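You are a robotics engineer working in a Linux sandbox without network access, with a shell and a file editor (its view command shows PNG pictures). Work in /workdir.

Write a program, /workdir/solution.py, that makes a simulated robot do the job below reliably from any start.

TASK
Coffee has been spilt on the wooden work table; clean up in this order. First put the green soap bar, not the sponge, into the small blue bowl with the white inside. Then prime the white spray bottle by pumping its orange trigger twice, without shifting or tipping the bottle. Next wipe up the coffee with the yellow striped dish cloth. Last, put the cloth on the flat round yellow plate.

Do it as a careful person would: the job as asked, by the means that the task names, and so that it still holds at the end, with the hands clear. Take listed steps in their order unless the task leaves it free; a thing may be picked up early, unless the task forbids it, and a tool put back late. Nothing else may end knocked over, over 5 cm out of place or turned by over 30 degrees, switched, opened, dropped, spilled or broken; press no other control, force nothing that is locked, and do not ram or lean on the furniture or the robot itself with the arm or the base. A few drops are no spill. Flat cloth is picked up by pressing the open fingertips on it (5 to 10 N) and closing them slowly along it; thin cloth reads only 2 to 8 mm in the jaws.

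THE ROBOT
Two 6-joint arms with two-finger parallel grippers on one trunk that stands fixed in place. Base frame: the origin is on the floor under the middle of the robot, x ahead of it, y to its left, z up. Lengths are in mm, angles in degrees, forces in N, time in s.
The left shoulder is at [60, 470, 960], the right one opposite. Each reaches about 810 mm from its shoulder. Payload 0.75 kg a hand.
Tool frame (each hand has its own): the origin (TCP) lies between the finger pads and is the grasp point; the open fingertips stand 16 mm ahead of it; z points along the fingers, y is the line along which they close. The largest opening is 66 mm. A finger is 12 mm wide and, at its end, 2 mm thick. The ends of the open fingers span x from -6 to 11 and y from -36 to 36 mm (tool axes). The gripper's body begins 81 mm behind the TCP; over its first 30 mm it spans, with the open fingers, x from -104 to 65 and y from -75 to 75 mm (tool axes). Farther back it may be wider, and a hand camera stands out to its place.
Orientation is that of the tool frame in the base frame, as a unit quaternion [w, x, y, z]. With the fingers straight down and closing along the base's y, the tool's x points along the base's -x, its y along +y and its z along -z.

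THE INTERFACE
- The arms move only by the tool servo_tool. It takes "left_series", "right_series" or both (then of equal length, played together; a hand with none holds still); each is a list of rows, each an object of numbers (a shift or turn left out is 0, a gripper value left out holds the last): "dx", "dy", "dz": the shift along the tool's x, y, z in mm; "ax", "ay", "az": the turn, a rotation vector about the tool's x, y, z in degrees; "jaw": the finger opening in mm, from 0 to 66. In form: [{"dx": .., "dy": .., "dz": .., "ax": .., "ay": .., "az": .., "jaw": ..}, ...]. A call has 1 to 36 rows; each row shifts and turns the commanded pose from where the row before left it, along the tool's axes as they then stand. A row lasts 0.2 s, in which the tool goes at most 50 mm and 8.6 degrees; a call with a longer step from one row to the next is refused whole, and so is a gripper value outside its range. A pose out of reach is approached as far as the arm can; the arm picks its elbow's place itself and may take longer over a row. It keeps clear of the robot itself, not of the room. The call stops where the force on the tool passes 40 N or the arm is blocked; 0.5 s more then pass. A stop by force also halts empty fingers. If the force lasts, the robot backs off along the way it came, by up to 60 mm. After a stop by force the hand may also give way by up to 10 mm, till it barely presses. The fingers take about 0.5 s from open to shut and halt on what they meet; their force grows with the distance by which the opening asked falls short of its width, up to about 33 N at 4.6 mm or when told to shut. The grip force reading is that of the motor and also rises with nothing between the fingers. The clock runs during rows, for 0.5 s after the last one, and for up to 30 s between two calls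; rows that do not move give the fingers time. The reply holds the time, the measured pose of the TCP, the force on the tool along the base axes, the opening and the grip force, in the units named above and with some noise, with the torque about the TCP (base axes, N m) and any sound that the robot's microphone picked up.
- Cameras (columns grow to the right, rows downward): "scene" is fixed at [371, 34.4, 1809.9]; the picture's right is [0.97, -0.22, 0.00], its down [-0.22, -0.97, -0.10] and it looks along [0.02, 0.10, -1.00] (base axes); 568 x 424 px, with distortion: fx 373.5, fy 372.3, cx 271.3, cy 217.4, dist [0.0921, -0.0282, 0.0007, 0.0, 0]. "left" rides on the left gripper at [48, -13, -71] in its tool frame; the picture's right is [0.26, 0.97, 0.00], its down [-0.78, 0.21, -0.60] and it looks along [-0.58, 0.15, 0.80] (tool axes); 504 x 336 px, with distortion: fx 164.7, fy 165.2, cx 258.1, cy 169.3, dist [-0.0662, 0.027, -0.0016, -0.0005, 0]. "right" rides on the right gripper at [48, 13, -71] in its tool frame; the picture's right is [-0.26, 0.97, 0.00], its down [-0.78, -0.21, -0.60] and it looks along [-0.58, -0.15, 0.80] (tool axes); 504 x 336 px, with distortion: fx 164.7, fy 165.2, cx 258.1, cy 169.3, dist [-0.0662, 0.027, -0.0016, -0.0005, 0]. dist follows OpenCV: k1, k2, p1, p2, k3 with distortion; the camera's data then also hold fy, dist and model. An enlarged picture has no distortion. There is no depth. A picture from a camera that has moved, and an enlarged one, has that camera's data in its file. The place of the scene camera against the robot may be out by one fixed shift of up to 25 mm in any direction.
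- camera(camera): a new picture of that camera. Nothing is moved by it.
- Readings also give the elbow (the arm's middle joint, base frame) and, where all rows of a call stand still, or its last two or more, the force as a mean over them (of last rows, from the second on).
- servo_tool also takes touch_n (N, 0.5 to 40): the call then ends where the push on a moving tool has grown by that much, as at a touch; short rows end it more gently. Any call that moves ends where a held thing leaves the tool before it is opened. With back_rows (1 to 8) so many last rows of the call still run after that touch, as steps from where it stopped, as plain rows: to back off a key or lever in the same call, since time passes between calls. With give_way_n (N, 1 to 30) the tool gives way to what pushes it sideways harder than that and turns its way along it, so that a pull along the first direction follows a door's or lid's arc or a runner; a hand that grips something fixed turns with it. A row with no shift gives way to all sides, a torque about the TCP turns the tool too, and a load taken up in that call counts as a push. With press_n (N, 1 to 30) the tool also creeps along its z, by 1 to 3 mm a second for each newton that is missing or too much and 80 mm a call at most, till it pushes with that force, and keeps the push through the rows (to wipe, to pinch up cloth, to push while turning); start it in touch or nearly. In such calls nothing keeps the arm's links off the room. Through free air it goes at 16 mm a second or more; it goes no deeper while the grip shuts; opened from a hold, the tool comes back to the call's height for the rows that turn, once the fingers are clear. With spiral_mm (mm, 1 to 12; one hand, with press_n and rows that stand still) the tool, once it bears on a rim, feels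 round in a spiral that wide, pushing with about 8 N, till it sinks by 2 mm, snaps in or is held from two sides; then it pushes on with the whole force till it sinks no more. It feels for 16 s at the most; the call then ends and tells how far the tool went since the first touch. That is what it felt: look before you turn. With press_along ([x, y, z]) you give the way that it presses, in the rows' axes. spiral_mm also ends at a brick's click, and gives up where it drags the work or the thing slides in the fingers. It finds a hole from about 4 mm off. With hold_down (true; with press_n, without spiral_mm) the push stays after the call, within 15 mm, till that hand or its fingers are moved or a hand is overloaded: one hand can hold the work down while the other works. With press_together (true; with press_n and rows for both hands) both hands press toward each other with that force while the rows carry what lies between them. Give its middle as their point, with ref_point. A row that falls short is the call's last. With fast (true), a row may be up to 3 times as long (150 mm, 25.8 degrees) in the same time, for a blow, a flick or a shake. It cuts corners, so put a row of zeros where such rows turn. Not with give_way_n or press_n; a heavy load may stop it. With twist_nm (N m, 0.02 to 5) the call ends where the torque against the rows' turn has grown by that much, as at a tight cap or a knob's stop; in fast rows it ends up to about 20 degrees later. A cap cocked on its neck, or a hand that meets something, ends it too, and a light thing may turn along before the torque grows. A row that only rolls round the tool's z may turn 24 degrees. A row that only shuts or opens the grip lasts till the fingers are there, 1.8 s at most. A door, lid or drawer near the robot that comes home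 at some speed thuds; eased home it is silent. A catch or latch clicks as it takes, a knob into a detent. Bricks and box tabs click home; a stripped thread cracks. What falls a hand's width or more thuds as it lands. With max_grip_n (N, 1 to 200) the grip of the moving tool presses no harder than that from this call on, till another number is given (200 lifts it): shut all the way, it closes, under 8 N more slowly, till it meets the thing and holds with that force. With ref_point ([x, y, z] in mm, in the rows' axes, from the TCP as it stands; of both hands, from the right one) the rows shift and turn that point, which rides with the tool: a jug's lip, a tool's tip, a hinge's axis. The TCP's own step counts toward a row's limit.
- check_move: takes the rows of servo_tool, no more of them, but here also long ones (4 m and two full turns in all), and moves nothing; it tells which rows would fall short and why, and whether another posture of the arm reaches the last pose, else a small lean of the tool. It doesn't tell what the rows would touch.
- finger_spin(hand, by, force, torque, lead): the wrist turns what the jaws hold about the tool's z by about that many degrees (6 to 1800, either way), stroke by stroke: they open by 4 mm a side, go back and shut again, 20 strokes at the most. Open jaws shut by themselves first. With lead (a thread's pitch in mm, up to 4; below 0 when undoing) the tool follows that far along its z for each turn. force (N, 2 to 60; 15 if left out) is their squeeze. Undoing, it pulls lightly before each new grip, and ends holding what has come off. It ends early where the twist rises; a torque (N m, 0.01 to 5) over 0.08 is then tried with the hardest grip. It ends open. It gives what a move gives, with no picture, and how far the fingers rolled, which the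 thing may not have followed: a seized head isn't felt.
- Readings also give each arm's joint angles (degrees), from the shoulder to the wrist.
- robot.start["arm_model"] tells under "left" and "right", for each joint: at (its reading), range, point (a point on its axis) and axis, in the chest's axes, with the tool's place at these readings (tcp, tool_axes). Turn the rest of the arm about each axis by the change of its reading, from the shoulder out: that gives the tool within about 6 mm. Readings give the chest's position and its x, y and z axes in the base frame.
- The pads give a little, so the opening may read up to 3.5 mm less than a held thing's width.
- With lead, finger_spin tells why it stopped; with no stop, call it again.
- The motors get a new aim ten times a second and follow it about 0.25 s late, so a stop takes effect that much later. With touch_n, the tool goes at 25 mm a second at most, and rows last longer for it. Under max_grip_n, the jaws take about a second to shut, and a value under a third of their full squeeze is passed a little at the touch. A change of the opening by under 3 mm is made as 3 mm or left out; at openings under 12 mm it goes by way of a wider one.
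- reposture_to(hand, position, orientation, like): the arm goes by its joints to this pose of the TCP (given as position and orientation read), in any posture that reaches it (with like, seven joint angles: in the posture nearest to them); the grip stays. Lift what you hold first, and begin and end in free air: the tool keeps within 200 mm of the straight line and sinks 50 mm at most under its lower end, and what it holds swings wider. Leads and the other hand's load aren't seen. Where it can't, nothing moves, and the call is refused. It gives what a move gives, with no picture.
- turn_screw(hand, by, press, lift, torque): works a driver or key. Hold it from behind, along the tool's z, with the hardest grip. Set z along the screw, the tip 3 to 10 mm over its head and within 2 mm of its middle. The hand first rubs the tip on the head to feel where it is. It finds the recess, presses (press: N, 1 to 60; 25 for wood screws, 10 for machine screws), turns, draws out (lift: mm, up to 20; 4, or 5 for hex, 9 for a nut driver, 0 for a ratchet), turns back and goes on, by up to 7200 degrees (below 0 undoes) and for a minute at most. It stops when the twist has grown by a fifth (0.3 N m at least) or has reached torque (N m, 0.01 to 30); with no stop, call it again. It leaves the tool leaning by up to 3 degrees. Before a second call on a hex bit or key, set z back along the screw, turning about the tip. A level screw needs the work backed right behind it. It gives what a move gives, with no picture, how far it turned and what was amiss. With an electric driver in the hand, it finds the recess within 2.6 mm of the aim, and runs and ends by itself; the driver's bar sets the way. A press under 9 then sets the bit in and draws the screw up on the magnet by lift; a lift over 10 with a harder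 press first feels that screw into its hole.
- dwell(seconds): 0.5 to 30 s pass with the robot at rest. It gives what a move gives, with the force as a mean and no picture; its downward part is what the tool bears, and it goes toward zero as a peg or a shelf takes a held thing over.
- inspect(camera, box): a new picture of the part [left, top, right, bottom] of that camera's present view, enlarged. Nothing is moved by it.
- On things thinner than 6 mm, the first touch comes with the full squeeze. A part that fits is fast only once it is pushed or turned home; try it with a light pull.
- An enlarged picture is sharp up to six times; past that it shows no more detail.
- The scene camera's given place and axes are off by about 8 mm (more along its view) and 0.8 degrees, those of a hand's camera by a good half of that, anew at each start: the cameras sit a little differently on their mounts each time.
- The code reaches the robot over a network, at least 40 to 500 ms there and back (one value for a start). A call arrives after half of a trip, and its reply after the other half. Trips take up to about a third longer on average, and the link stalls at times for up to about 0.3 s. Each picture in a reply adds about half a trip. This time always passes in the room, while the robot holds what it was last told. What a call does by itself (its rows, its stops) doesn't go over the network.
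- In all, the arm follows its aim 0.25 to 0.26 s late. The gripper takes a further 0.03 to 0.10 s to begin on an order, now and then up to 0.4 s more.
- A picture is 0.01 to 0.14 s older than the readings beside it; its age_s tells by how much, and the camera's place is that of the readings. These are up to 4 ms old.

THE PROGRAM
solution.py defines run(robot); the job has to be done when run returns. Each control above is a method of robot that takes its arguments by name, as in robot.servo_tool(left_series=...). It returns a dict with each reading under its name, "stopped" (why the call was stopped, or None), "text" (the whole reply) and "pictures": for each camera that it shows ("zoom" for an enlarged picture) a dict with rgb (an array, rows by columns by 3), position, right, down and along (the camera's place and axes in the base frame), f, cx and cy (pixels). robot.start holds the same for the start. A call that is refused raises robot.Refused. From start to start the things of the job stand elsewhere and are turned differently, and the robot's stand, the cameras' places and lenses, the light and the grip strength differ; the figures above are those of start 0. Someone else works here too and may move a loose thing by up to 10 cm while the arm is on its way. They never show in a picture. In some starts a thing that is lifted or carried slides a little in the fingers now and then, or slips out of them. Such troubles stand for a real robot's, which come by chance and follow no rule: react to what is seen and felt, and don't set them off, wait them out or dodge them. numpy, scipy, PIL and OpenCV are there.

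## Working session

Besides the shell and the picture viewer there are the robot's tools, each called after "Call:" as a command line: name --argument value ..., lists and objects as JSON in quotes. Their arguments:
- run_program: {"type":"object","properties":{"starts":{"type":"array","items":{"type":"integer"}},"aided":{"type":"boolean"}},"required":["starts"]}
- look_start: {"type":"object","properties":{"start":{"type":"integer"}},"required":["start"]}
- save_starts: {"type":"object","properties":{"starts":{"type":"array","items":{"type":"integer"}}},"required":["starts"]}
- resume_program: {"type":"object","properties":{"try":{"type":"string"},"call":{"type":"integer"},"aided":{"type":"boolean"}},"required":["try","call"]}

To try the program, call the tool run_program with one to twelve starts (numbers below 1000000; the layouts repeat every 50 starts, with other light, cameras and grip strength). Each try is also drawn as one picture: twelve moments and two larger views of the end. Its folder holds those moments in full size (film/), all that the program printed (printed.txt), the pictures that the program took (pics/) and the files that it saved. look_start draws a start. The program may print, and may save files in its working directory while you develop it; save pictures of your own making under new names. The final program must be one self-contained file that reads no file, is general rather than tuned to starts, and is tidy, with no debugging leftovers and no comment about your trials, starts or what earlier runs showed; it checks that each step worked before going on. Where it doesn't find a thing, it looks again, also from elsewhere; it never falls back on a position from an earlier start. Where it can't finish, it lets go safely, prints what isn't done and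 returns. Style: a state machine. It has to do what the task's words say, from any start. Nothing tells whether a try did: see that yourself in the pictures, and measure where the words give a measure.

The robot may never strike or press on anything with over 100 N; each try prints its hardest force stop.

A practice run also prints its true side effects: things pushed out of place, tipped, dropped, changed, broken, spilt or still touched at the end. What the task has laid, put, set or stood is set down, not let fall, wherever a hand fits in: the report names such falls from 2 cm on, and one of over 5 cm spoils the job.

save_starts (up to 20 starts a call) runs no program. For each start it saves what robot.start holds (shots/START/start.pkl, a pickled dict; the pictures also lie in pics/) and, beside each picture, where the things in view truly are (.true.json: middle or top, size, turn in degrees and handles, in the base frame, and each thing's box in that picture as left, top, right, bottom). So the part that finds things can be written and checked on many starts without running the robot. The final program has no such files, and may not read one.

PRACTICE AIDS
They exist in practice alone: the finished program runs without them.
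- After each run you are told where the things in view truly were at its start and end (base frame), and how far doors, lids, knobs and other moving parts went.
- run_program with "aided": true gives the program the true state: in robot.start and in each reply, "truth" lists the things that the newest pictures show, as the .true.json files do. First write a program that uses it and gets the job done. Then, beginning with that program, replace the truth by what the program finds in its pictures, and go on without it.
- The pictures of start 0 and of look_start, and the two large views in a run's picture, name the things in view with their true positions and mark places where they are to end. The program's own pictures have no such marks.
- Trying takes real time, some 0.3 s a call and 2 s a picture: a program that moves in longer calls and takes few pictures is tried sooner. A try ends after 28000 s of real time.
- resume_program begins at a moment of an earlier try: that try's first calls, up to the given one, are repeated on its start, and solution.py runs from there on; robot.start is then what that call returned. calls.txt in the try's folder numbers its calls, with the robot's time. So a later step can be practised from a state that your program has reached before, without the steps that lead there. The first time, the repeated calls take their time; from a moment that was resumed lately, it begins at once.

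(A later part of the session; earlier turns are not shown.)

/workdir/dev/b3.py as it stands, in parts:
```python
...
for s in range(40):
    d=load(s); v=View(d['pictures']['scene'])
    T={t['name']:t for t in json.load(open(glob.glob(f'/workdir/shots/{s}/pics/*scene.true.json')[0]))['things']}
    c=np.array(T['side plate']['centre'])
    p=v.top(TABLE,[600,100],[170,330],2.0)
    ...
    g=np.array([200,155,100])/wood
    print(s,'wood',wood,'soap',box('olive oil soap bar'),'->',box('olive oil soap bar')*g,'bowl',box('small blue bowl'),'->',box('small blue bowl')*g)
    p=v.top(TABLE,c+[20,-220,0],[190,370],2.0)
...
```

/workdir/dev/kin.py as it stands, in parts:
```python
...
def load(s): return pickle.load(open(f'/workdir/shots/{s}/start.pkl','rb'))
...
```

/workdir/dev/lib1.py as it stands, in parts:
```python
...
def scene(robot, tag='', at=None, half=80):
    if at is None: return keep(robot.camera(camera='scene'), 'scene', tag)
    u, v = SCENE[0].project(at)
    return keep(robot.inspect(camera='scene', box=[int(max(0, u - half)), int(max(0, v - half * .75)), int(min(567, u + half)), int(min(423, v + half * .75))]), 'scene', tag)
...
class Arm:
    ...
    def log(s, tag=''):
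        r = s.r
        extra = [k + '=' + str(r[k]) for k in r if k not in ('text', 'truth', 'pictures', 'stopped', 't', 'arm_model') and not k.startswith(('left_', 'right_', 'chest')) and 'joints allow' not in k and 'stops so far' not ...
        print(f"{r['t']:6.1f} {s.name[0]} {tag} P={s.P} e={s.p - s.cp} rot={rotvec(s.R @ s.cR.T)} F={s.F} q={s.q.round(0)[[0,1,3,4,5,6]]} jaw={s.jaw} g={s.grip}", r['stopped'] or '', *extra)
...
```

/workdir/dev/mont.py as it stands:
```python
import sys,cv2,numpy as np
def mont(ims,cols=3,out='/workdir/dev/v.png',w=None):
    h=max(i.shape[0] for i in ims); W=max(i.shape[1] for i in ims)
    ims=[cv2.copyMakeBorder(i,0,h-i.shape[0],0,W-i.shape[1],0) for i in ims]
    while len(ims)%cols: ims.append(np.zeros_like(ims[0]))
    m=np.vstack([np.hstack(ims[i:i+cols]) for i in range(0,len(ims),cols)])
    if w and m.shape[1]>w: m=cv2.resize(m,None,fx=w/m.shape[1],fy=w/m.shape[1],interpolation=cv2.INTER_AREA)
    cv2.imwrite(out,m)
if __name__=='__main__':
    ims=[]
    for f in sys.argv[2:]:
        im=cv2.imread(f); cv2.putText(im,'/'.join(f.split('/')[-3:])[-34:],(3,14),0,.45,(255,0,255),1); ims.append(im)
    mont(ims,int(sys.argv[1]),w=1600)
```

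View /workdir/dev/v.png

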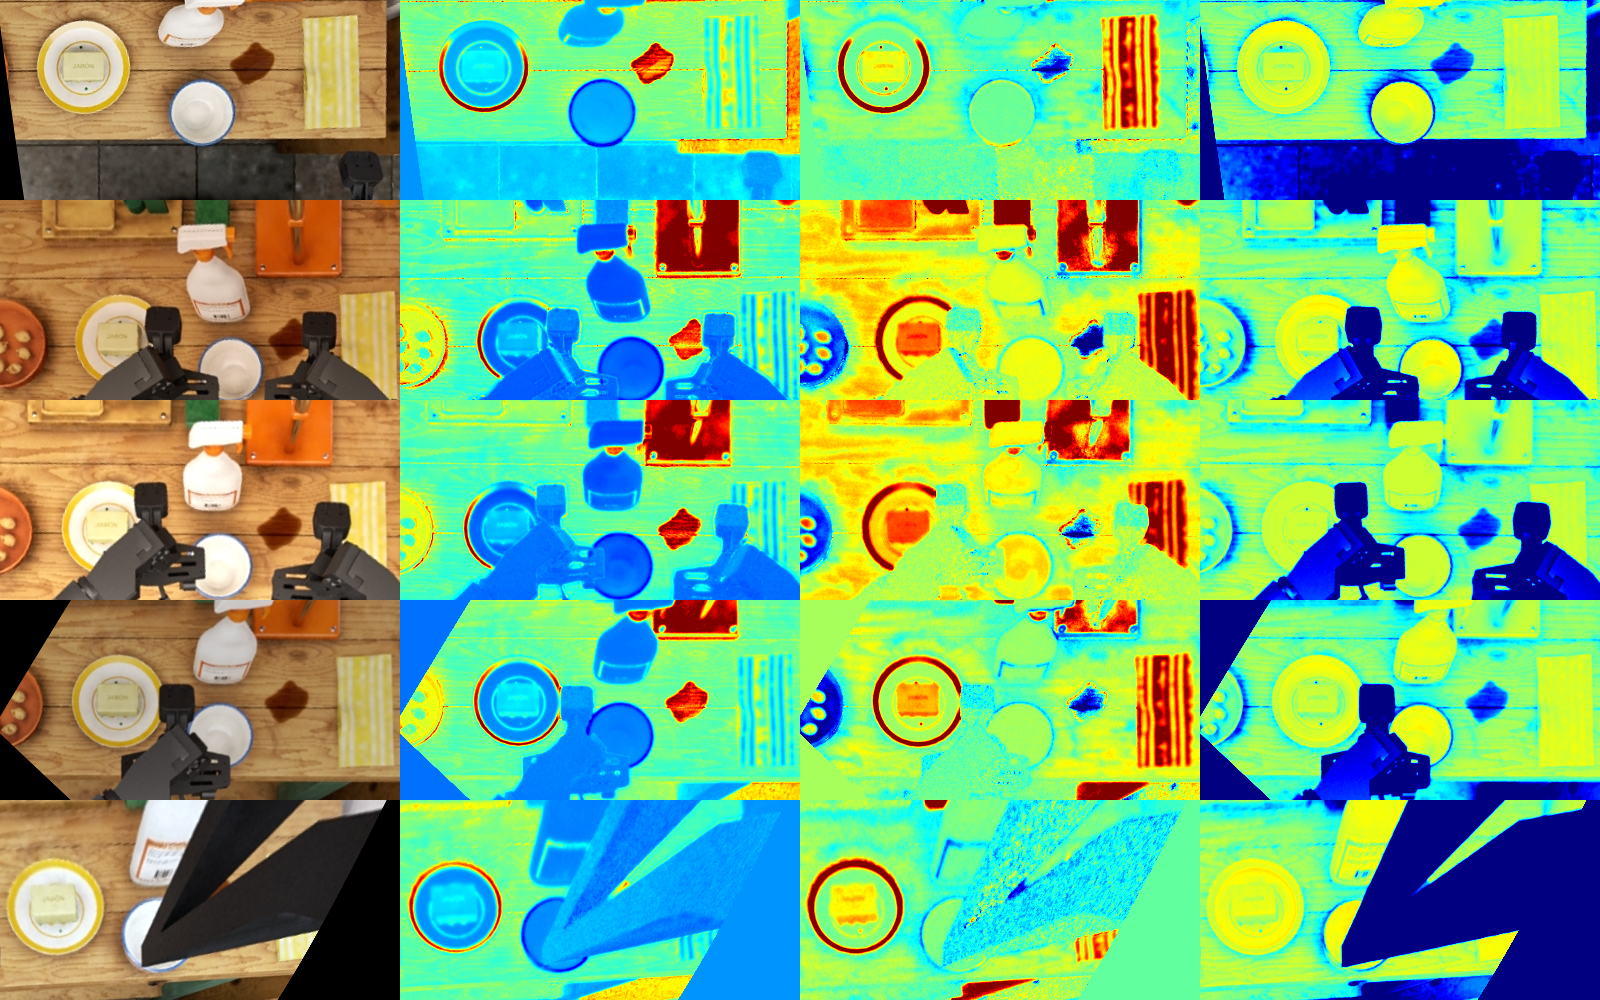

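```bash
mkdir -p /workdir/src && cd /workdir && cat > src/p1_base.py <<'E'
"""Cleans up spilt coffee: soap into the bowl, prime the spray bottle, wipe, cloth onto the plate.

The scene camera's picture of the table is the map in which everything is placed. The hand
cameras find their own place in that map from the wood grain, which corrects the arms' readings.
Lengths are in mm, angles in degrees, forces in N.
"""
import copy
import itertools
from collections import Counter, namedtuple

import cv2
import numpy as np
from scipy.ndimage import map_coordinates
from scipy.optimize import least_squares
from scipy.spatial.transform import Rotation

UP = np.array([0.0, 0.0, 1.0])

# The table, the part of it that is searched, and the things on it.
TABLE = 860.0
WORK_MIDDLE, WORK_HALF = np.array([550.0, 110.0, TABLE]), np.array([260.0, 470.0])
PLATE_RADIUS, PLATE_RIM, PLATE_FLOOR = 90.0, TABLE + 19, TABLE + 8
BOWL_RADIUS, BOWL_RIM = 61.0, TABLE + 61
SOAP_HEIGHT = 32.0
BOTTLE_RADIUS, BOTTLE_TOP, COLLAR = 58.0, TABLE + 272, TABLE + 209

# The robot.
SHOULDERS = {'left': np.array([60.0, 470.0, 960.0]), 'right': np.array([60.0, -470.0, 960.0])}
WRIST_REACH = 590.0
WRIST_TO_TCP, TCP_TO_TIP = 199.7, 16.4
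OPEN = 66.0


class Trouble(Exception):
    """A step did not go as planned."""


# ---------------------------------------------------------------- geometry

def unit(vector):
    return np.asarray(vector, float) / np.linalg.norm(vector)


def bearing(degrees):
    return np.array([np.cos(np.radians(degrees)), np.sin(np.radians(degrees)), 0.0])


def azimuth(vector):
    return np.degrees(np.arctan2(vector[1], vector[0]))


def wrap(degrees, period=360):
    return (degrees + period / 2) % period - period / 2


def spun(degrees):
    return Rotation.from_rotvec(np.radians(degrees)).as_matrix()


def spin_of(axes):
    return np.degrees(Rotation.from_matrix(axes).as_rotvec())


def level(point, z):
    return np.array([point[0], point[1], z])


def apart(a, b):
    """Horizontal distance."""
    return np.linalg.norm(np.asarray(a)[..., :2] - np.asarray(b)[..., :2], axis=-1)


def stance(heading, tilt):
    """Tool axes with level fingertips and the fingers swung from straight down toward a heading."""
    along = bearing(heading) * np.sin(np.radians(tilt)) - UP * np.cos(np.radians(tilt))
    across = bearing(heading + 90)
    return np.column_stack([np.cross(across, along), across, along])


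def lattice(*axes):
    return np.stack(np.meshgrid(*axes, indexing='ij'), -1).reshape(-1, len(axes))


def ring(radius, z=0.0, count=36, squash=1.0):
    angles = np.linspace(0, 2 * np.pi, count, endpoint=False)
    return np.c_[radius * np.cos(angles), squash * radius * np.sin(angles), np.full(count, z)]


def ramp(value, zero, one):
    return np.clip((value - zero) / (one - zero), 0, 1).astype(np.float32)


def disc(diameter):
    return cv2.getStructuringElement(cv2.MORPH_ELLIPSE, (int(diameter) | 1,) * 2)


def sample(field, pixels, outside='constant'):
    return map_coordinates(field, [pixels[..., 1], pixels[..., 0]], order=1, mode=outside)


E
cat > src/p2_vision.py <<'E'
# ---------------------------------------------------------------- pictures

class View:
    """A picture, the place of its camera, and how well each pixel matches the things' colours."""

    def __init__(self, picture, white=None):
        self.rgb = picture['rgb']
        self.origin = np.array(picture['position'], float)
        self.axes = np.column_stack([picture['right'], picture['down'], picture['along']]).astype(float)
        self.lens = np.array([[picture['f'], 0, picture['cx']],
                              [0, picture.get('fy', picture['f']), picture['cy']], [0, 0, 1.0]])
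        self.distortion = np.array(picture.get('dist', np.zeros(5)), float)
        self.white = self.find_white() if white is None else white
        self.colours = self.classify()

    def find_white(self):
        """The colour of the white things on the table; they hold the most blue."""
        pixels = Overhead(self, TABLE, WORK_MIDDLE, WORK_HALF, 4.0).of(self.rgb).reshape(-1, 3)
        pixels = pixels[pixels.max(1) > 60]
        if len(pixels) < 200:
            pixels = self.rgb.reshape(-1, 3)
        return np.median(pixels[pixels[:, 2] >= np.percentile(pixels[:, 2], 98)], axis=0)

    def classify(self):
        red, green, blue = np.moveaxis((self.rgb + 8.0) / (self.white + 8.0), -1, 0)
        redder, yellower = np.log(red / green), np.log(green / blue)
        warmth = redder + yellower
        pale = ramp(green, 0.48, 0.62) * ramp(redder, 0.16, 0.07)
        return {
            'white': pale * ramp(yellower, 0.2, 0.08) * ramp(warmth, -0.35, -0.15),
            'soap': pale * ramp(yellower, 0.08, 0.18) * ramp(yellower, 0.6, 0.45),
            'yellow': ramp(green, 0.35, 0.5) * ramp(yellower - 2.5 * redder, 0.2, 0.5),
            'blue': ramp(blue, 0.25, 0.4) * ramp(warmth, -0.05, -0.5),
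            'orange': ramp(red, 0.4, 0.6) * ramp(redder, 0.25, 0.45) * ramp(warmth, 1.05, 1.65),
            'coffee': ramp(red, 0.72, 0.58) * ramp(warmth, 0.8, 1.1),
            'wood': ramp(red, 0.5, 0.65) * ramp(redder, 0.08, 0.16) * ramp(warmth, 1.6, 1.3),
        }

    def placed(self, origin, axes):
        other = copy.copy(self)
        other.origin, other.axes = origin, axes
        return other

    def nudged(self, change):
        return self.placed(self.origin + change[:3], spun(change[3:]) @ self.axes)

    def project(self, points):
        local = (np.asarray(points, float) - self.origin) @ self.axes
        depth = np.maximum(local[..., 2], 1e-3)
        x, y = np.clip(local[..., 0] / depth, -9, 9), np.clip(local[..., 1] / depth, -9, 9)
        k1, k2, p1, p2, k3 = self.distortion
        r2 = np.minimum(x * x + y * y, 4.0)
        gain = 1 + r2 * (k1 + r2 * (k2 + r2 * k3))
        u = x * gain + 2 * p1 * x * y + p2 * (r2 + 2 * x * x)
        v = y * gain + 2 * p2 * x * y + p1 * (r2 + 2 * y * y)
        return np.stack([u, v], -1) * self.lens.diagonal()[:2] + self.lens[:2, 2]

    def on_table(self, pixels):
        flat = cv2.undistortPoints(pixels.reshape(-1, 1, 2), self.lens, self.distortion)[:, 0]
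        rays = np.c_[flat, np.ones(len(flat))] @ self.axes.T
        return self.origin + rays * ((TABLE - self.origin[2]) / rays[:, 2])[:, None]


class Overhead:
    """A level rectangle of the room as a view shows it, redrawn to scale."""

    def __init__(self, view, z, middle, half, cell=1.0):
        half = np.broadcast_to(half, 2)
        self.corner, self.z, self.cell = middle[:2] - half, z, cell
        rows, columns = (2 * half / cell).astype(int)
        self.points = self.place(np.stack(np.meshgrid(np.arange(columns), np.arange(rows)), -1))
        self.pixels = view.project(self.points).astype(np.float32)

    def place(self, cells):
        xy = self.corner + np.asarray(cells, float)[..., ::-1] * self.cell
        return np.concatenate([xy, np.full(xy.shape[:-1] + (1,), self.z)], -1)

    def of(self, field):
        return cv2.remap(field, self.pixels[..., 0], self.pixels[..., 1], cv2.INTER_LINEAR)

    def blobs(self, mask, gap, thinnest):
        """The connected parts of a mask, with narrow gaps filled and thin strips left out."""
        mask = cv2.morphologyEx(mask.astype(np.uint8), cv2.MORPH_CLOSE, disc(gap / self.cell))
        mask = cv2.morphologyEx(mask, cv2.MORPH_OPEN, disc(thinnest / self.cell))
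        count, labels = cv2.connectedComponents(mask)
        return [labels == label for label in range(1, count)]

    def area(self, blob):
        return blob.sum() * self.cell ** 2

    def around(self, blob, width):
        return (cv2.dilate(blob.astype(np.uint8), disc(2 * width / self.cell)) > 0) & ~blob


class TableMap:
    """The wood grain as the scene camera sees it, to find where a hand camera truly is."""

    def __init__(self, view):
        self.sift = cv2.SIFT_create(contrastThreshold=0.02)
        self.points, self.marks = self.features(view, WORK_MIDDLE, WORK_HALF + 60)

    def features(self, view, middle, half):
        top = Overhead(view, TABLE, middle, half)
        grey = cv2.cvtColor(top.of(view.rgb), cv2.COLOR_RGB2GRAY).astype(np.float32)
        lit = cv2.erode((grey > 35).astype(np.uint8), disc(5))
        tone = np.log(grey + 10) * lit
        mean = cv2.GaussianBlur(tone, (0, 0), 10) / (cv2.GaussianBlur(lit * 1.0, (0, 0), 10) + 1e-3)
        grain = np.clip(128 + (tone - mean) * lit * 500, 0, 255).astype(np.uint8)
        keys, marks = self.sift.detectAndCompute(grain, lit)
        return top.place(np.reshape([key.pt for key in keys], (-1, 2))), marks

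    def locate(self, view):
        """The view with its camera at its true place, or None."""
        change = np.zeros(6)
        for gate in (80, 12):
            guess = view.nudged(change)
            points, marks = self.features(guess, view.origin + 150 * view.axes[:, 2], 300)
            if len(points) < 30:
                return None
            near = (apart(points[:, None], self.points[None]) < gate).astype(np.uint8)
            matches = [pair[0] for pair in cv2.BFMatcher().knnMatch(marks, self.marks, 2, near)
                       if len(pair) == 1 or len(pair) == 2 and pair[0].distance < 0.85 * pair[1].distance]
            if len(matches) < 30:
                return None
            seen, known = points[[m.queryIdx for m in matches]], self.points[[m.trainIdx for m in matches]]
            good = cv2.findHomography(seen[:, :2], known[:, :2], cv2.RANSAC, 2.0, maxIters=5000)[1].ravel() > 0
            if good.sum() < 25:
                return None
            pixels, known = guess.project(seen[good]), known[good]
            change = least_squares(lambda x: (view.nudged(x).on_table(pixels) - known)[:, :2].ravel(),
                                   change, loss='cauchy', f_scale=0.7).x
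        plausible = np.linalg.norm(change[:3]) < 70 and np.linalg.norm(change[3:]) < 12
        return view.nudged(change) if plausible else None


def fit_mount(view):
    """Where a hand camera sits on its gripper, from the outline of the dark, open fingers.

    The view is given and returned in tool axes, with the share of the outline that fits.
    """
    corners = np.array([[14.8, 44.8, -10], [9.6, 33, 16.4], [-0.75, 33, 16.4], [-21.5, 38.3, -45]])
    edges = [(a * [1, side, 1], b * [1, side, 1], share, side) for side in (1, -1)
             for a, b, count in zip(corners, corners[1:], (10, 8, 16)) for share in np.linspace(0.12, 0.88, count)]
    starts, ends, shares, sides = map(np.array, zip(*edges))
    points = starts + (ends - starts) * shares[:, None]

    def outward(guess):
        run = guess.project(points + 0.01 * (ends - starts)) - guess.project(points)
        return np.c_[-run[:, 1], run[:, 0]] * (sides / np.linalg.norm(run, axis=1))[:, None]

    def miss(change):
        return ((view.nudged(change).project(points) - edge) * normals).sum(1)

    light = view.rgb.max(2).astype(np.float32)
    shifts = lattice(*[np.arange(-15, 15.1, 1.5)] * 3)
    field = cv2.GaussianBlur(np.clip(light, 40, 110), (0, 0), 1.5)
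    pixels, normals = view.project(points - shifts[:, None]), outward(view)
    contrast = sample(field, pixels + 3 * normals, 'nearest') - sample(field, pixels - 3 * normals, 'nearest')
    change = np.r_[shifts[contrast.mean(1).argmax()], 0, 0, 0]
    field = cv2.GaussianBlur(light, (0, 0), 0.7)
    for reach in (5, 3, 2.5):
        pixels, normals = view.nudged(change).project(points), outward(view.nudged(change))
        steps = np.arange(-reach, reach + 0.01, 0.25)
        profile = sample(field, pixels[:, None] + normals[:, None] * steps[:, None], 'nearest')
        slope = np.gradient(cv2.GaussianBlur(profile, (7, 1), 1.5), axis=1)
        edge = pixels + normals * steps[slope.argmax(1)][:, None]
        weight = np.clip(slope.max(1) / 5, 0, 1) * (profile[:, 0] < 90)
        change = least_squares(lambda x: np.r_[miss(x) * weight / 0.4, x[:3] / 5, x[3:] / 0.3],
                               change, loss='soft_l1').x
    return view.nudged(change), np.mean((np.abs(miss(change)) < 1) & (weight > 0.3))


# ---------------------------------------------------------------- finding the things

Thing = namedtuple('Thing', 'place yaw')
Patch = namedtuple('Patch', 'place points depths')


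class Shape:
    """A rigid thing as groups of points, each with a colour that counts for it or against it."""

    def __init__(self, *groups):
        self.groups = groups

    def fit(self, view, guess, *stages):
        """Searches grids of (x, y, z, yaw), each given by its reaches and steps; returns the best and its score."""
        best = np.r_[guess.place, guess.yaw]
        for reaches, steps in stages:
            reaches, steps = np.broadcast_arrays(reaches, steps)
            poses = best + lattice(*[np.arange(-(r // s), r // s + 1) * s for r, s in zip(reaches, steps)])
            blur = max(0.5, 0.5 * steps[1] * view.lens[0, 0] / np.linalg.norm(best[:3] - view.origin))
            turns = spun(poses[:, 3:] * UP).transpose(0, 2, 1)
            scores = sum(weight * sample(cv2.GaussianBlur(view.colours[colour], (0, 0), blur),
                                         view.project(points @ turns + poses[:, None, :3])).mean(1)
                         for colour, weight, points in self.groups)
            best = poses[scores.argmax()]
        return Thing(best[:3], best[3]), scores.max()


def head_shape():
    """The orange collar, trigger and nozzle from the side: x toward the nozzle, origin under the collar."""
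    outlines = [(0, [(16.4, 3), (16.4, 18)]), (0, [(-16.4, 18), (-16.4, 3)]),
                (-6, [(38.3, -7), (44.7, -7), (46.4, 14), (39.5, 36)]), (3, [(31, 33), (38.5, 13), (37.5, -5)]),
                (-7, [(48, 44), (58.5, 44), (58.5, 58), (48, 58)])]
    edge = [(16.4 * bearing(angle), -UP) for angle in range(-140, -39, 10)]
    for depth, corners in outlines:
        for a, b in itertools.pairwise(np.insert(np.array(corners, float), 1, depth, axis=1)):
            shares = np.arange(1, np.linalg.norm(b - a), 2.0)
            edge += [(a + share * unit(b - a), np.cross([0, 1, 0], unit(b - a))) for share in shares]
    points, normals = map(np.array, zip(*edge))
    return Shape(('orange', 1, points - 1.5 * normals), ('orange', -1, points + 1.5 * normals))


PLATE = Shape(('yellow', 0.6, np.r_[ring(77.5, -2.5), ring(85, -0.5)]),
              ('yellow', -0.3, np.r_[ring(71, -4), ring(92)]), ('white', 0.4, ring(64, -6)))
BOWL = Shape(('blue', 0.7, ring(58.5, count=60)), ('blue', -0.4, np.r_[ring(51), ring(67)]),
             ('white', 0.3, ring(50)), ('white', -0.3, ring(68)))
BOTTLE = Shape(('white', 0.4, np.r_[ring(45, 60, 8, 0.5), ring(46, 110, 12, 0.5), ring(22, 155, 6, 0.6)]),
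               ('white', 0.3, lattice([-26, -10, 10, 28, 43], [-9, 9], [250, 266])),
               ('orange', 0.3, lattice([51, 56], [-3, 3], [258, 264])),
               ('white', -0.4, np.r_[ring(70, 0, 16, 0.65), lattice([-52, 56], [-10, 10], [264])]))
HEAD = head_shape()


def find_round(shape, z, view, near=WORK_MIDDLE, half=WORK_HALF, least=0.3):
    thing, score = shape.fit(view, Thing(level(near, z), 0), ((*np.broadcast_to(half, 2), 0, 0), 5),
                             ((6, 6, 0, 0), 1))
    return thing if score > least else None


def find_plate(view, **where):
    return find_round(PLATE, PLATE_RIM, view, **where)


def find_bowl(view, **where):
    return find_round(BOWL, BOWL_RIM, view, **where)


def find_bottle(view, near=WORK_MIDDLE, half=WORK_HALF):
    thing, score = BOTTLE.fit(view, Thing(level(near, TABLE), 0),
                              ((*np.broadcast_to(half, 2), 0, 165), (12, 12, 1, 30)),
                              ((12, 12, 0, 30), (3, 3, 1, 6)), ((3, 3, 0, 8), (1, 1, 1, 2)))
    return thing if score > 0.55 else None


def find_soap(view, z, near=WORK_MIDDLE, half=WORK_HALF):
    """The middle of the soap's top, taken to lie at the height z, and the heading of its long side."""
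    top = Overhead(view, z, near, half)
    yellow = top.of(view.colours['yellow'])
    found = []
    for blob in top.blobs(top.of(view.colours['soap']) > 0.5, 1, 21):
        middle, (length, width), angle = cv2.minAreaRect(top.points[blob][:, :2].astype(np.float32))
        if length < width:
            length, width, angle = width, length, angle + 90
        if 45 < length < 125 and 26 < width < 85 and yellow[blob].mean() < 0.5:
            found.append((abs(length - 80) + abs(width - 55), Thing(level(middle, z), angle)))
    return min(found, key=lambda entry: entry[0])[1] if found else None


def as_patch(top, blob):
    depths = cv2.distanceTransform(blob.astype(np.uint8), cv2.DIST_L2, 3) * top.cell
    return Patch(top.points[blob].mean(0), top.points[blob], depths[blob])


def find_cloth(view, near=WORK_MIDDLE, half=WORK_HALF):
    """The points that the cloth covers, each with its distance from the cloth's edge."""
    top = Overhead(view, TABLE + 8, near, half, 2.0)
    yellow = top.of(view.colours['yellow']) > 0.5
    blobs = [blob for blob in top.blobs(yellow | (top.of(view.colours['soap']) > 0.5), 5, 28)
             if top.area(blob) > 2500 and top.area(blob & yellow) > 0.3 * top.area(blob)]
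    return as_patch(top, max(blobs, key=top.area)) if blobs else None


def find_spill(view):
    """The largest dark brown blot that has wood all round it."""
    top = Overhead(view, TABLE, WORK_MIDDLE, WORK_HALF, 2.0)
    wood = top.of(view.colours['wood'])
    blobs = [blob for blob in top.blobs(top.of(view.colours['coffee']) > 0.5, 5, 9)
             if 1200 < top.area(blob) < 25000 and wood[top.around(blob, 20)].mean() > 0.6]
    return as_patch(top, max(blobs, key=top.area)) if blobs else None


E
cat > dev/t1.py <<'E'
import sys,json,glob,time; sys.path.insert(0,'/workdir/dev')
exec(open('/workdir/src/p1_base.py').read()+open('/workdir/src/p2_vision.py').read())
from mont import mont
from kin import load
np.set_printoptions(precision=1, suppress=True, linewidth=170)
def pic(path):
    d=json.load(open(path[:-4]+'.json')); d['rgb']=cv2.imread(path)[...,::-1].copy(); return d
_fit=Shape.fit; SC=[]
def fit(*a):
    r=_fit(*a); SC.append(round(float(r[1]),2)); return r
Shape.fit=fit
def draw(v,things,tag=''):
    im=v.rgb[...,::-1].copy()
    def poly(P,c): cv2.polylines(im,[(v.project(P)*8).astype(np.int32)],True,c,1,cv2.LINE_AA,3)
    for k,t in things.items():
        if t is None: continue
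        if k=='plate': poly(t.place+ring(90),(255,0,255))
        if k=='bowl': poly(t.place+ring(60),(0,0,255))
        if k=='soap': poly(t.place+np.array([[40,27.5,0],[40,-27.5,0],[-40,-27.5,0],[-40,27.5,0]])@spun(t.yaw*UP).T,(255,0,0))
        if k=='bottle': poly(t.place+np.array([[58,0,262],[46,13,270],[-35,13,270],[-35,-13,270],[46,-13,270]])@spun(t.yaw*UP).T,(255,0,0)); poly(t.place+ring(52,0,squash=.55)@spun(t.yaw*UP).T,(255,0,0))
        if k in('cloth','spill'):
            for u in v.project(t.points[t.depths<3]).astype(int): cv2.circle(im,tuple(u.tolist()),0,(255,255,0))
    cv2.putText(im,tag,(3,14),0,.5,(255,0,255),2)
    return im
def everything(v):
    return dict(plate=find_plate(v),bowl=find_bowl(v),bottle=find_bottle(v),soap=find_soap(v,900),cloth=find_cloth(v),spill=find_spill(v))
if __name__=='__main__':
    ims=[]
    for s in range(40):
        v=View(load(s)['pictures']['scene']); SC.clear(); t0=time.time()
        T={t['name']:t for t in json.load(open(glob.glob(f'/workdir/shots/{s}/pics/*scene.true.json')[0]))['things']}
        c=np.array(T['side plate']['centre']); F=everything(v)
        ref=dict(plate=c,bowl=np.array(T.get('small blue bowl',{'centre':c})['centre']),bottle=c+[70,-200,0],soap=c,cloth=c+[-10,-487,0],spill=c+[10,-330,0])
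        z=PLATE.fit(v,F['plate'],((16,16,48,0),(2,2,6,1)),((2,2,8,0),(.5,.5,1,1)))[0].place[2]-PLATE_RIM if F['plate'] else 0
        print(s,SC,'z',z,*[f"{k}={'NONE' if t is None else (t.place-ref[k])[:2].round()}{round(t.yaw) if t and k in('soap','bottle') else ''}" for k,t in F.items()],'%.1fs'%(time.time()-t0))
        ims.append(draw(v,F,str(s)))
    pickle=None
    for i in range(0,40,9): mont(ims[i:i+9],3,out=f'/workdir/dev/m{i//9}.png')
E
python3 dev/t1.py
```

```text
0 [0.51, 0.54, 0.84, 0.54] z 22.0 plate=[ 7. 14.] bowl=[7. 6.] bottle=[7. 9.]-82 soap=[ 8. 12.]90 cloth=[11.  0.] spill=[8. 0.] 1.1s
1 [0.78, 0.57, 0.83, 0.87] z 30.0 plate=[  6. -14.] bowl=[  6. -13.] bottle=[-2. -3.]-106 soap=[  1. -10.]90 cloth=[  5. -14.] spill=[  7. -23.] 1.0s
2 [0.73, 0.64, 0.87, 0.84] z 37.0 plate=[10. 16.] bowl=[10. 13.] bottle=[10. 11.]-82 soap=[10. 15.]91 cloth=[51.  5.] spill=[11. -0.] 1.0s
3 [0.62, 0.59, 0.9, 0.64] z 23.0 plate=[-14.  17.] bowl=[-11.  12.] bottle=[-12.  17.]-84 soap=[-11.  15.]90 cloth=[-13.   7.] spill=[-13.   6.] 1.0s
4 [0.71, 0.74, 0.85, 0.76] z 35.0 plate=[20. 14.] bowl=[22. 12.] bottle=[21. 10.]-88 soap=[21. 14.]90 cloth=[24.  8.] spill=[22.  5.] 1.0s
5 [0.68, 0.64, 0.84, 0.72] z 36.0 plate=[-3. 27.] bowl=[-3. 24.] bottle=[-1. 21.]-88 soap=[-2. 27.]90 cloth=[-1. 16.] spill=[ -75. -268.] 0.9s
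6 [0.71, 0.54, 0.87, 0.85] z 48.0 plate=[37.  0.] bowl=[32.  1.] bottle=[35. -3.]-88 soap=[34.  4.]90 cloth=[34. -8.] spill=[ 34. -10.] 1.0s
7 [0.61, 0.56, 0.81, 0.61] z -3.0 plate=[ -4. -14.] bowl=[ -5. -15.] bottle=[ -6. -11.]-86 soap=[ -3. -17.]90 cloth=[ -4. -19.] spill=[ -6. -20.] 0.9s
8 [0.54, 0.77, 0.86, 0.54] z 7.0 plate=[ 9. -6.] bowl=[ 9. -9.] bottle=[ 7. -5.]-82 soap=[8. 6.]180 cloth=[ 21. -24.] spill=[ -72. -288.] 1.0s
9 [0.72, 0.45, 0.84, 0.74] z 27.0 plate=[ 1. -4.] bowl=[ 0. -9.] bottle=[-2. -9.]-106 soap=[-4. -9.]91 cloth=[ -5. -10.] spill=[-166. -214.] 1.0s
10 [0.61, 0.7, 0.81, 0.65] z 29.0 plate=[-17.  11.] bowl=[-18.   6.] bottle=[-16.   6.]-74 soap=[-17.   8.]90 cloth=[-21.   2.] spill=[-22.  -1.] 0.9s
11 [0.6, 0.9, 0.85, 0.62] z 17.0 plate=[-1.  8.] bowl=[4. 8.] bottle=[-1. 13.]-82 soap=[-2.  7.]91 cloth=[35. -1.] spill=[4. 4.] 0.9s
12 [0.45, 0.45, 0.84, 0.46] z -32.0 plate=[-26. -15.] bowl=[-26. -16.] bottle=[-27. -11.]-84 soap=[-32. -16.]87 cloth=[ -8. -23.] spill=[-31. -15.] 1.0s
13 [0.46, 0.74, 0.85, 0.46] z 1.0 plate=[5. 5.] bowl=[5. 4.] bottle=[4. 5.]-86 soap=[ 4. 13.]90 cloth=[24. 13.] spill=[1. 0.] 1.0s
14 [0.55, 0.59, 0.84, 0.58] z 28.0 plate=[ 5. 12.] bowl=[8. 6.] bottle=[ 5. 11.]-82 soap=[ 6. 26.]180 cloth=[11.  3.] spill=[ 30. 517.] 0.9s
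15 [0.67, 0.65, 0.86, 0.71] z 31.0 plate=[-12.  14.] bowl=[-12.   8.] bottle=[-13.  10.]-86 soap=[-12.  12.]90 cloth=[ 0. -1.] spill=[-15.   4.] 1.0s
16 [0.31, 0.53, 0.87, 0.33] z 33.0 plate=[21. -8.] bowl=[  9. -11.] bottle=[ 13. -12.]-90 soap=[14. 13.]0 cloth=[ 10. -16.] spill=[  6. -20.] 0.9s
17 [0.82, 0.79, 0.86, 0.89] z 20.0 plate=[14. 15.] bowl=[14. 16.] bottle=[10. 14.]-88 soap=[10. 15.]89 cloth=[14. 19.] spill=[12. 12.] 0.9s
18 [0.54, 0.55, 0.78, 0.62] z 39.0 plate=[-6.  0.] bowl=[-3. -4.] bottle=[-2.  1.]-98 soap=[-8.  2.]90 cloth=[ 40. -20.] spill=[-2. -9.] 0.8s
19 [0.69, 0.37, 0.84, 0.74] z 44.0 plate=[22. 15.] bowl=[22. 17.] bottle=[21. 16.]-110 soap=[18. 17.]91 cloth=[21. 12.] spill=[24. -0.] 0.9s
20 [0.57, 0.72, 0.86, 0.6] z 30.0 plate=[ 5. 20.] bowl=[ 5. 15.] bottle=[ 6. 13.]-88 soap=[ 5. 18.]90 cloth=[ 1. 14.] spill=[5. 6.] 0.9s
21 [0.68, 0.62, 0.85, 0.74] z 34.0 plate=[14.  8.] bowl=[15.  0.] bottle=[20.  3.]-90 soap=[15.  6.]90 cloth=[62. -3.] spill=[14. -6.] 0.9s
22 [0.71, 0.56, 0.85, 0.77] z 26.0 plate=[-27.   6.] bowl=[-25.   0.] bottle=[-19.   5.]-86 soap=[-27.   3.]91 cloth=[-11.  -1.] spill=[-21.  -8.] 1.1s
23 [0.47, 0.49, 0.81, 0.47] z 14.0 plate=[16. 15.] bowl=[15. 13.] bottle=[10. 17.]-82 soap=[13. 21.]176 cloth=[15. 12.] spill=[ 30. 511.] 0.9s
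24 [0.7, 0.68, 0.86, 0.72] z 22.0 plate=[-20.   1.] bowl=[-17.  -1.] bottle=[-17.   3.]-86 soap=[-19.   1.]92 cloth=[-17.  -2.] spill=[-19.  -5.] 1.0s
25 [0.66, 0.55, 0.87, 0.72] z 52.0 plate=[17. 13.] bowl=[19.  6.] bottle=[27. 10.]-88 soap=[20. 14.]92 cloth=[35. -0.] spill=[24. -0.] 0.9s
26 [0.75, 0.56, 0.82, 0.89] z 37.0 plate=[ 3. -7.] bowl=[ -50. -178.] bottle=[  3. -10.]-98 soap=[-1. -4.]90 cloth=[13. -6.] spill=[  3. -18.] 0.9s
27 [0.71, 0.66, 0.85, 0.8] z 41.0 plate=[23. 12.] bowl=[ -32. -177.] bottle=[24.  4.]-88 soap=[20.  8.]90 cloth=[25.  9.] spill=[18. -0.] 0.9s
28 [0.46, 0.32, 0.84, 0.46] z -15.0 plate=[-1. 16.] bowl=[-6.  6.] bottle=[-5.  6.]-82 soap=[-7. 10.]90 cloth=[ 37. -11.] spill=[ -53. -285.] 0.9s
29 [0.8, 0.82, 0.86, 0.82] z 10.0 plate=[2. 7.] bowl=[5. 8.] bottle=[ 1. 13.]-82 soap=[-0.  7.]90 cloth=[32. -1.] spill=[5. 1.] 1.0s
30 [0.69, 0.66, 0.88, 0.74] z 26.0 plate=[-13.   7.] bowl=[-12.   3.] bottle=[-13.   5.]-82 soap=[-16.   5.]90 cloth=[13. -6.] spill=[-14.  -4.] 0.9s
31 [0.8, 0.8, 0.84, 0.85] z 15.0 plate=[-9. 24.] bowl=[-10.  25.] bottle=[-13.  23.]-84 soap=[-12.  23.]90 cloth=[ 8. 22.] spill=[-16.  22.] 1.0s
32 [0.7, 0.68, 0.82, 0.73] z 17.0 plate=[ -1. -12.] bowl=[  0. -11.] bottle=[  0. -12.]-90 soap=[ -1. -11.]90 cloth=[ -3. -11.] spill=[ -3. -16.] 0.9s
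33 [0.7, 0.64, 0.83, 0.77] z 36.0 plate=[3. 5.] bowl=[2. 2.] bottle=[1. 1.]-80 soap=[3. 4.]90 cloth=[ 0. -6.] spill=[ 1. -8.] 1.0s
34 [0.64, 0.4, 0.8, 0.73] z 39.0 plate=[-6. 22.] bowl=[-3. 12.] bottle=[ 4. 18.]-82 soap=[-2. 20.]90 cloth=[ 5. -0.] spill=[-2.  5.] 0.9s
35 [0.53, 0.73, 0.85, 0.6] z 28.0 plate=[-5.  6.] bowl=[-8.  7.] bottle=[-9.  7.]-82 soap=[-4.  8.]90 cloth=[-2.  5.] spill=[-12.  -1.] 0.9s
36 [0.68, 0.62, 0.92, 0.73] z 37.0 plate=[ 1. -5.] bowl=[  4. -11.] bottle=[ 3. -8.]-86 soap=[ 5. -5.]90 cloth=[  2. -16.] spill=[  2. -16.] 0.9s
37 [0.69, 0.53, 0.85, 0.8] z 45.0 plate=[-22.   7.] bowl=[-22.   4.] bottle=[-21.  -2.]-102 soap=[-22.   6.]89 cloth=[-27.  -4.] spill=[-26.  -6.] 1.0s
38 [0.6, 0.45, 0.84, 0.61] z 16.0 plate=[-2. 17.] bowl=[-3. 13.] bottle=[-2. 14.]-86 soap=[-3. 14.]90 cloth=[-7. 10.] spill=[-7.  9.] 1.0s
39 [0.65, 0.55, 0.84, 0.72] z 49.0 plate=[ 3. 17.] bowl=[ -24. -159.] bottle=[14. 11.]-86 soap=[ 6. 17.]90 cloth=[14. -0.] spill=[10. -1.] 0.9s
```

View /workdir/dev/m1.png

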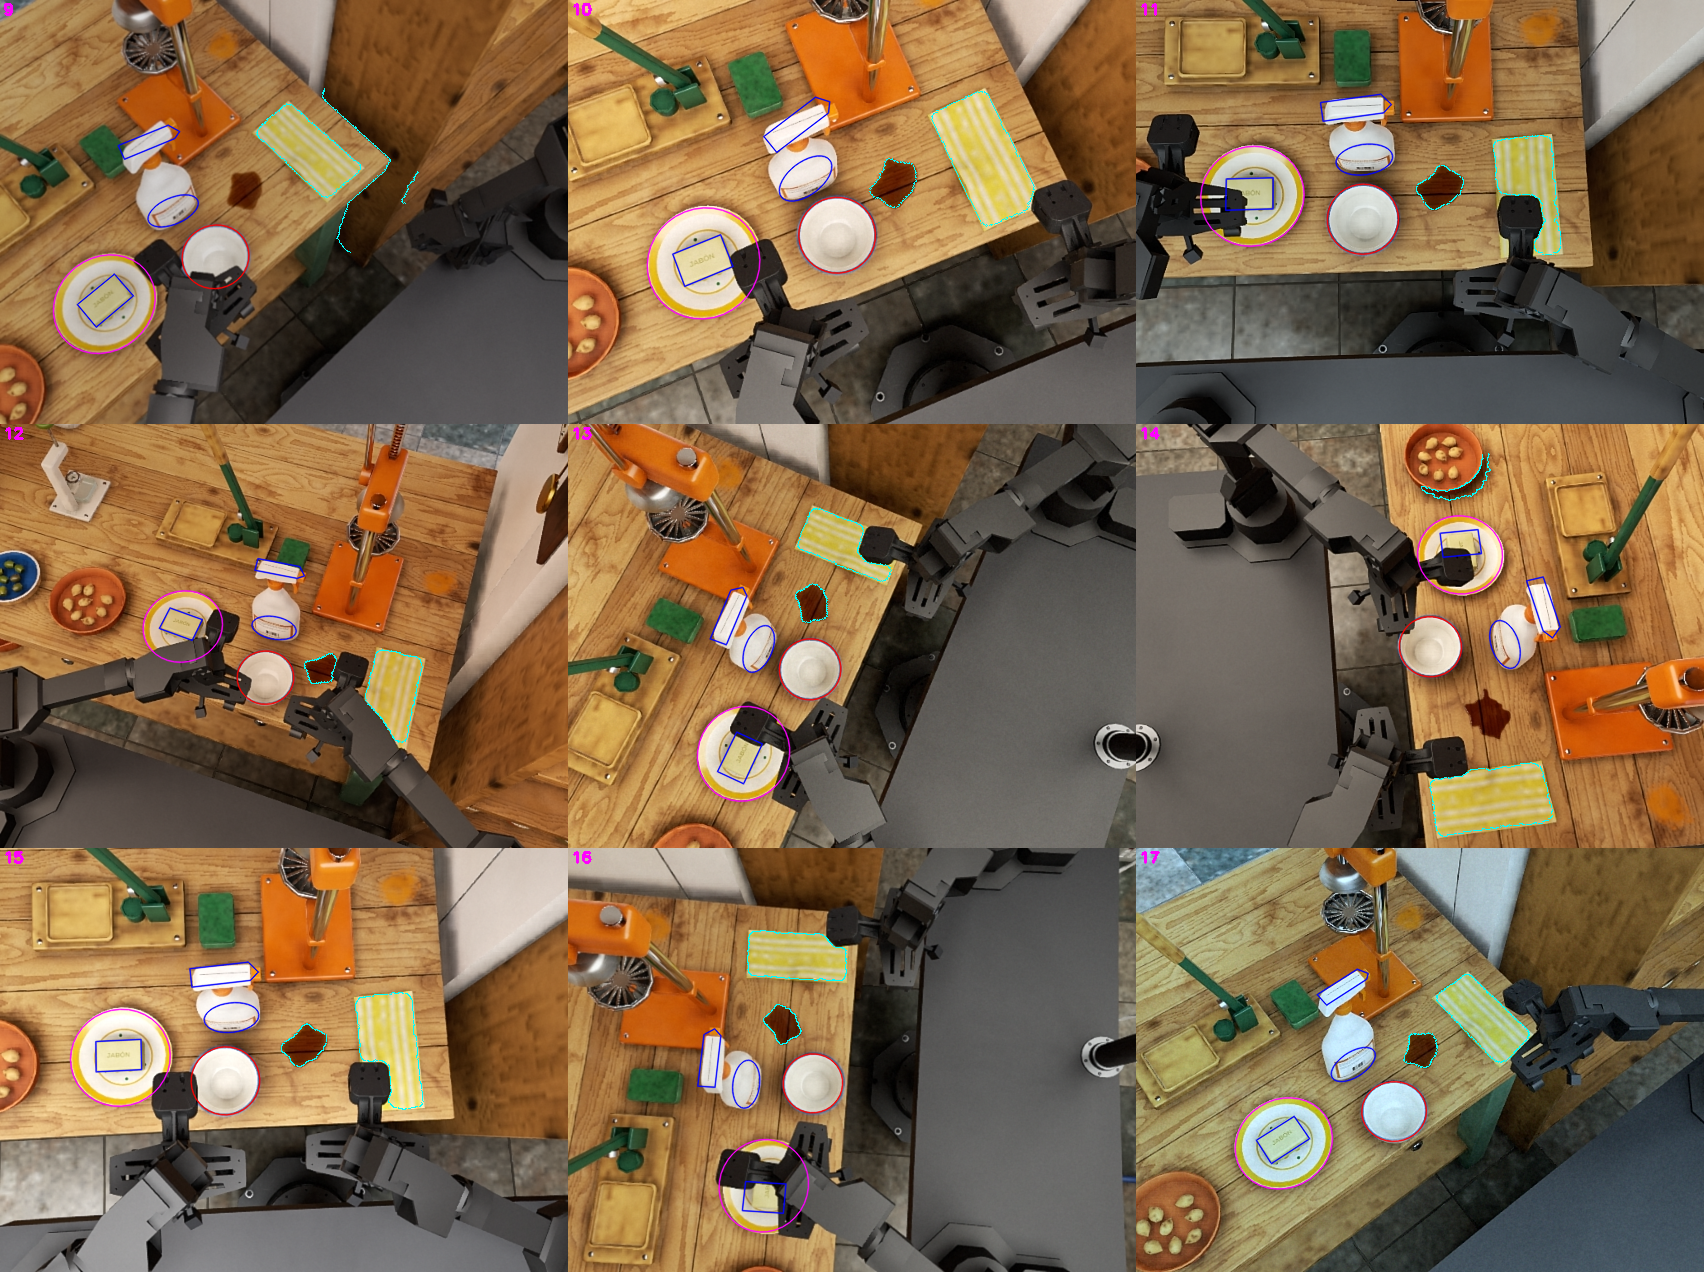

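```bash
cd /workdir && cat > dev/t2.py <<'E'
from t1 import *
import pickle
prof={'p':[], 'b':[]}; rs=np.arange(40,100,1.)
for s in (1,2,4,5,6,17,24,25,26,27,29,31,32,33,37,39):
    v=View(load(s)['pictures']['scene'])
    T={t['name']:t for t in json.load(open(glob.glob(f'/workdir/shots/{s}/pics/*scene.true.json')[0]))['things']}
    p=find_plate(v); b=find_bowl(v); c=find_cloth(v)
    p2=PLATE.fit(v,p,((16,16,60,0),(2,2,6,1)),((2,2,8,0),(.5,.5,1,1)))[0]
    far=c.points[c.points[:,0]>c.points[:,0].max()-70]
    tc=np.array(T['dish cloth']['corners']); tp=np.array(T['side plate']['centre'])
    k=(p.place[1]-far[:,1].mean())/(tp[1]-(tc[0,1]+tc[1,1])/2+1)
    H=v.origin[2]-860
    print(s,'scale',round(k,3),'dz from scale',round(H*(1-1/k)),'plate z',p2.place[2]-879, 'diff', round(p2.place[2]-879-H*(1-1/k)))
    w=v.nudged(np.array([0,0,-H*(1-1/k),0,0,0])); p=find_plate(w); b=find_bowl(w)
    for n,t in (('p',p),('b',b)):
        prof[n].append([[sample(w.colours[col],w.project(t.place+ring(r,0,72))).mean() for r in rs] for col in ('white','yellow','blue','wood')])
np.set_printoptions(precision=2,linewidth=200)
print(np.c_[rs,np.mean(prof['p'],0).T,np.mean(prof['b'],0).T][8:56])
E
cd dev; python3 t2.py
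```

```text
1 scale 0.996 dz from scale -4 plate z 30.0 diff 34
2 scale 1.021 dz from scale 23 plate z 37.0 diff 14
4 scale 1.011 dz from scale 12 plate z 35.0 diff 23
5 scale 1.012 dz from scale 13 plate z 36.0 diff 23
6 scale 1.018 dz from scale 18 plate z 48.0 diff 30
17 scale 0.992 dz from scale -8 plate z 20.0 diff 28
24 scale 1.003 dz from scale 3 plate z 22.0 diff 19
25 scale 1.025 dz from scale 26 plate z 52.0 diff 26
26 scale 1.007 dz from scale 7 plate z 37.0 diff 30
27 scale 1.02 dz from scale 21 plate z 41.0 diff 20
29 scale 0.997 dz from scale -3 plate z 10.0 diff 13
31 scale 0.988 dz from scale -13 plate z 15.0 diff 28
32 scale 0.994 dz from scale -7 plate z 17.0 diff 24
33 scale 1.021 dz from scale 22 plate z 36.0 diff 14
37 scale 1.021 dz from scale 22 plate z 45.0 diff 23
39 scale 1.029 dz from scale 31 plate z 49.0 diff 18
[[48.    0.36  0.    0.    0.12  0.97  0.    0.    0.  ]
 [49.    0.25  0.    0.    0.18  0.98  0.    0.    0.  ]
 [50.    0.18  0.01  0.    0.24  0.98  0.    0.    0.  ]
 [51.    0.17  0.01  0.    0.27  0.98  0.    0.    0.  ]
 [52.    0.21  0.01  0.    0.24  0.99  0.    0.    0.  ]
 [53.    0.31  0.01  0.    0.18  1.    0.    0.    0.  ]
 [54.    0.46  0.    0.    0.12  1.    0.    0.    0.  ]
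 [55.    0.63  0.    0.    0.07  1.    0.    0.02  0.  ]
 [56.    0.78  0.    0.    0.03  0.94  0.    0.11  0.  ]
 [57.    0.88  0.    0.    0.01  0.7   0.01  0.31  0.  ]
 [58.    0.94  0.    0.    0.    0.35  0.04  0.57  0.  ]
 [59.    0.97  0.    0.    0.    0.13  0.06  0.74  0.  ]
 [60.    0.99  0.    0.    0.    0.09  0.05  0.7   0.  ]
 [61.    1.    0.    0.    0.    0.13  0.03  0.47  0.01]
 [62.    1.    0.    0.    0.    0.13  0.01  0.2   0.08]
 [63.    1.    0.    0.    0.    0.08  0.    0.05  0.25]
 [64.    1.    0.    0.    0.    0.02  0.    0.01  0.42]
 [65.    1.    0.    0.    0.    0.    0.    0.    0.52]
 [66.    1.    0.    0.    0.    0.    0.    0.    0.58]
 [67.    1.    0.    0.    0.    0.    0.    0.    0.6 ]
 [68.    1.    0.    0.    0.    0.    0.    0.    0.62]
 [69.    1.    0.    0.    0.    0.    0.    0.    0.63]
 [70.    1.    0.    0.    0.    0.    0.    0.    0.65]
 [71.    1.    0.    0.    0.    0.    0.    0.    0.66]
 [72.    0.98  0.    0.    0.    0.    0.    0.    0.68]
 [73.    0.92  0.    0.    0.    0.01  0.    0.    0.7 ]
 [74.    0.79  0.    0.    0.01  0.01  0.    0.    0.71]
 [75.    0.6   0.03  0.    0.05  0.01  0.    0.    0.73]
 [76.    0.42  0.11  0.    0.15  0.01  0.    0.    0.74]
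 [77.    0.28  0.28  0.    0.26  0.01  0.    0.    0.75]
 [78.    0.18  0.48  0.    0.28  0.02  0.    0.    0.76]
 [79.    0.11  0.61  0.    0.22  0.02  0.    0.    0.77]
 [80.    0.07  0.72  0.    0.17  0.02  0.    0.    0.77]
 [81.    0.04  0.79  0.    0.15  0.02  0.    0.    0.78]
 [82.    0.03  0.83  0.    0.13  0.02  0.    0.    0.78]
 [83.    0.02  0.84  0.    0.11  0.03  0.    0.    0.79]
 [84.    0.02  0.84  0.    0.15  0.03  0.    0.    0.79]
 [85.    0.02  0.81  0.    0.29  0.03  0.    0.    0.79]
 [86.    0.02  0.69  0.    0.43  0.03  0.    0.    0.79]
 [87.    0.03  0.5   0.    0.51  0.03  0.01  0.    0.79]
 [88.    0.04  0.33  0.    0.56  0.04  0.01  0.    0.79]
 [89.    0.05  0.2   0.    0.6   0.04  0.01  0.    0.79]
 [90.    0.05  0.11  0.    0.63  0.04  0.01  0.    0.78]
 [91.    0.05  0.05  0.    0.65  0.04  0.01  0.    0.78]
 [92.    0.04  0.02  0.    0.67  0.04  0.01  0.    0.77]
 [93.    0.02  0.    0.    0.71  0.04  0.01  0.    0.77]
 [94.    0.    0.    0.    0.74  0.05  0.01  0.    0.76]
 [95.    0.    0.    0.    0.75  0.05  0.01  0.    0.76]]
```

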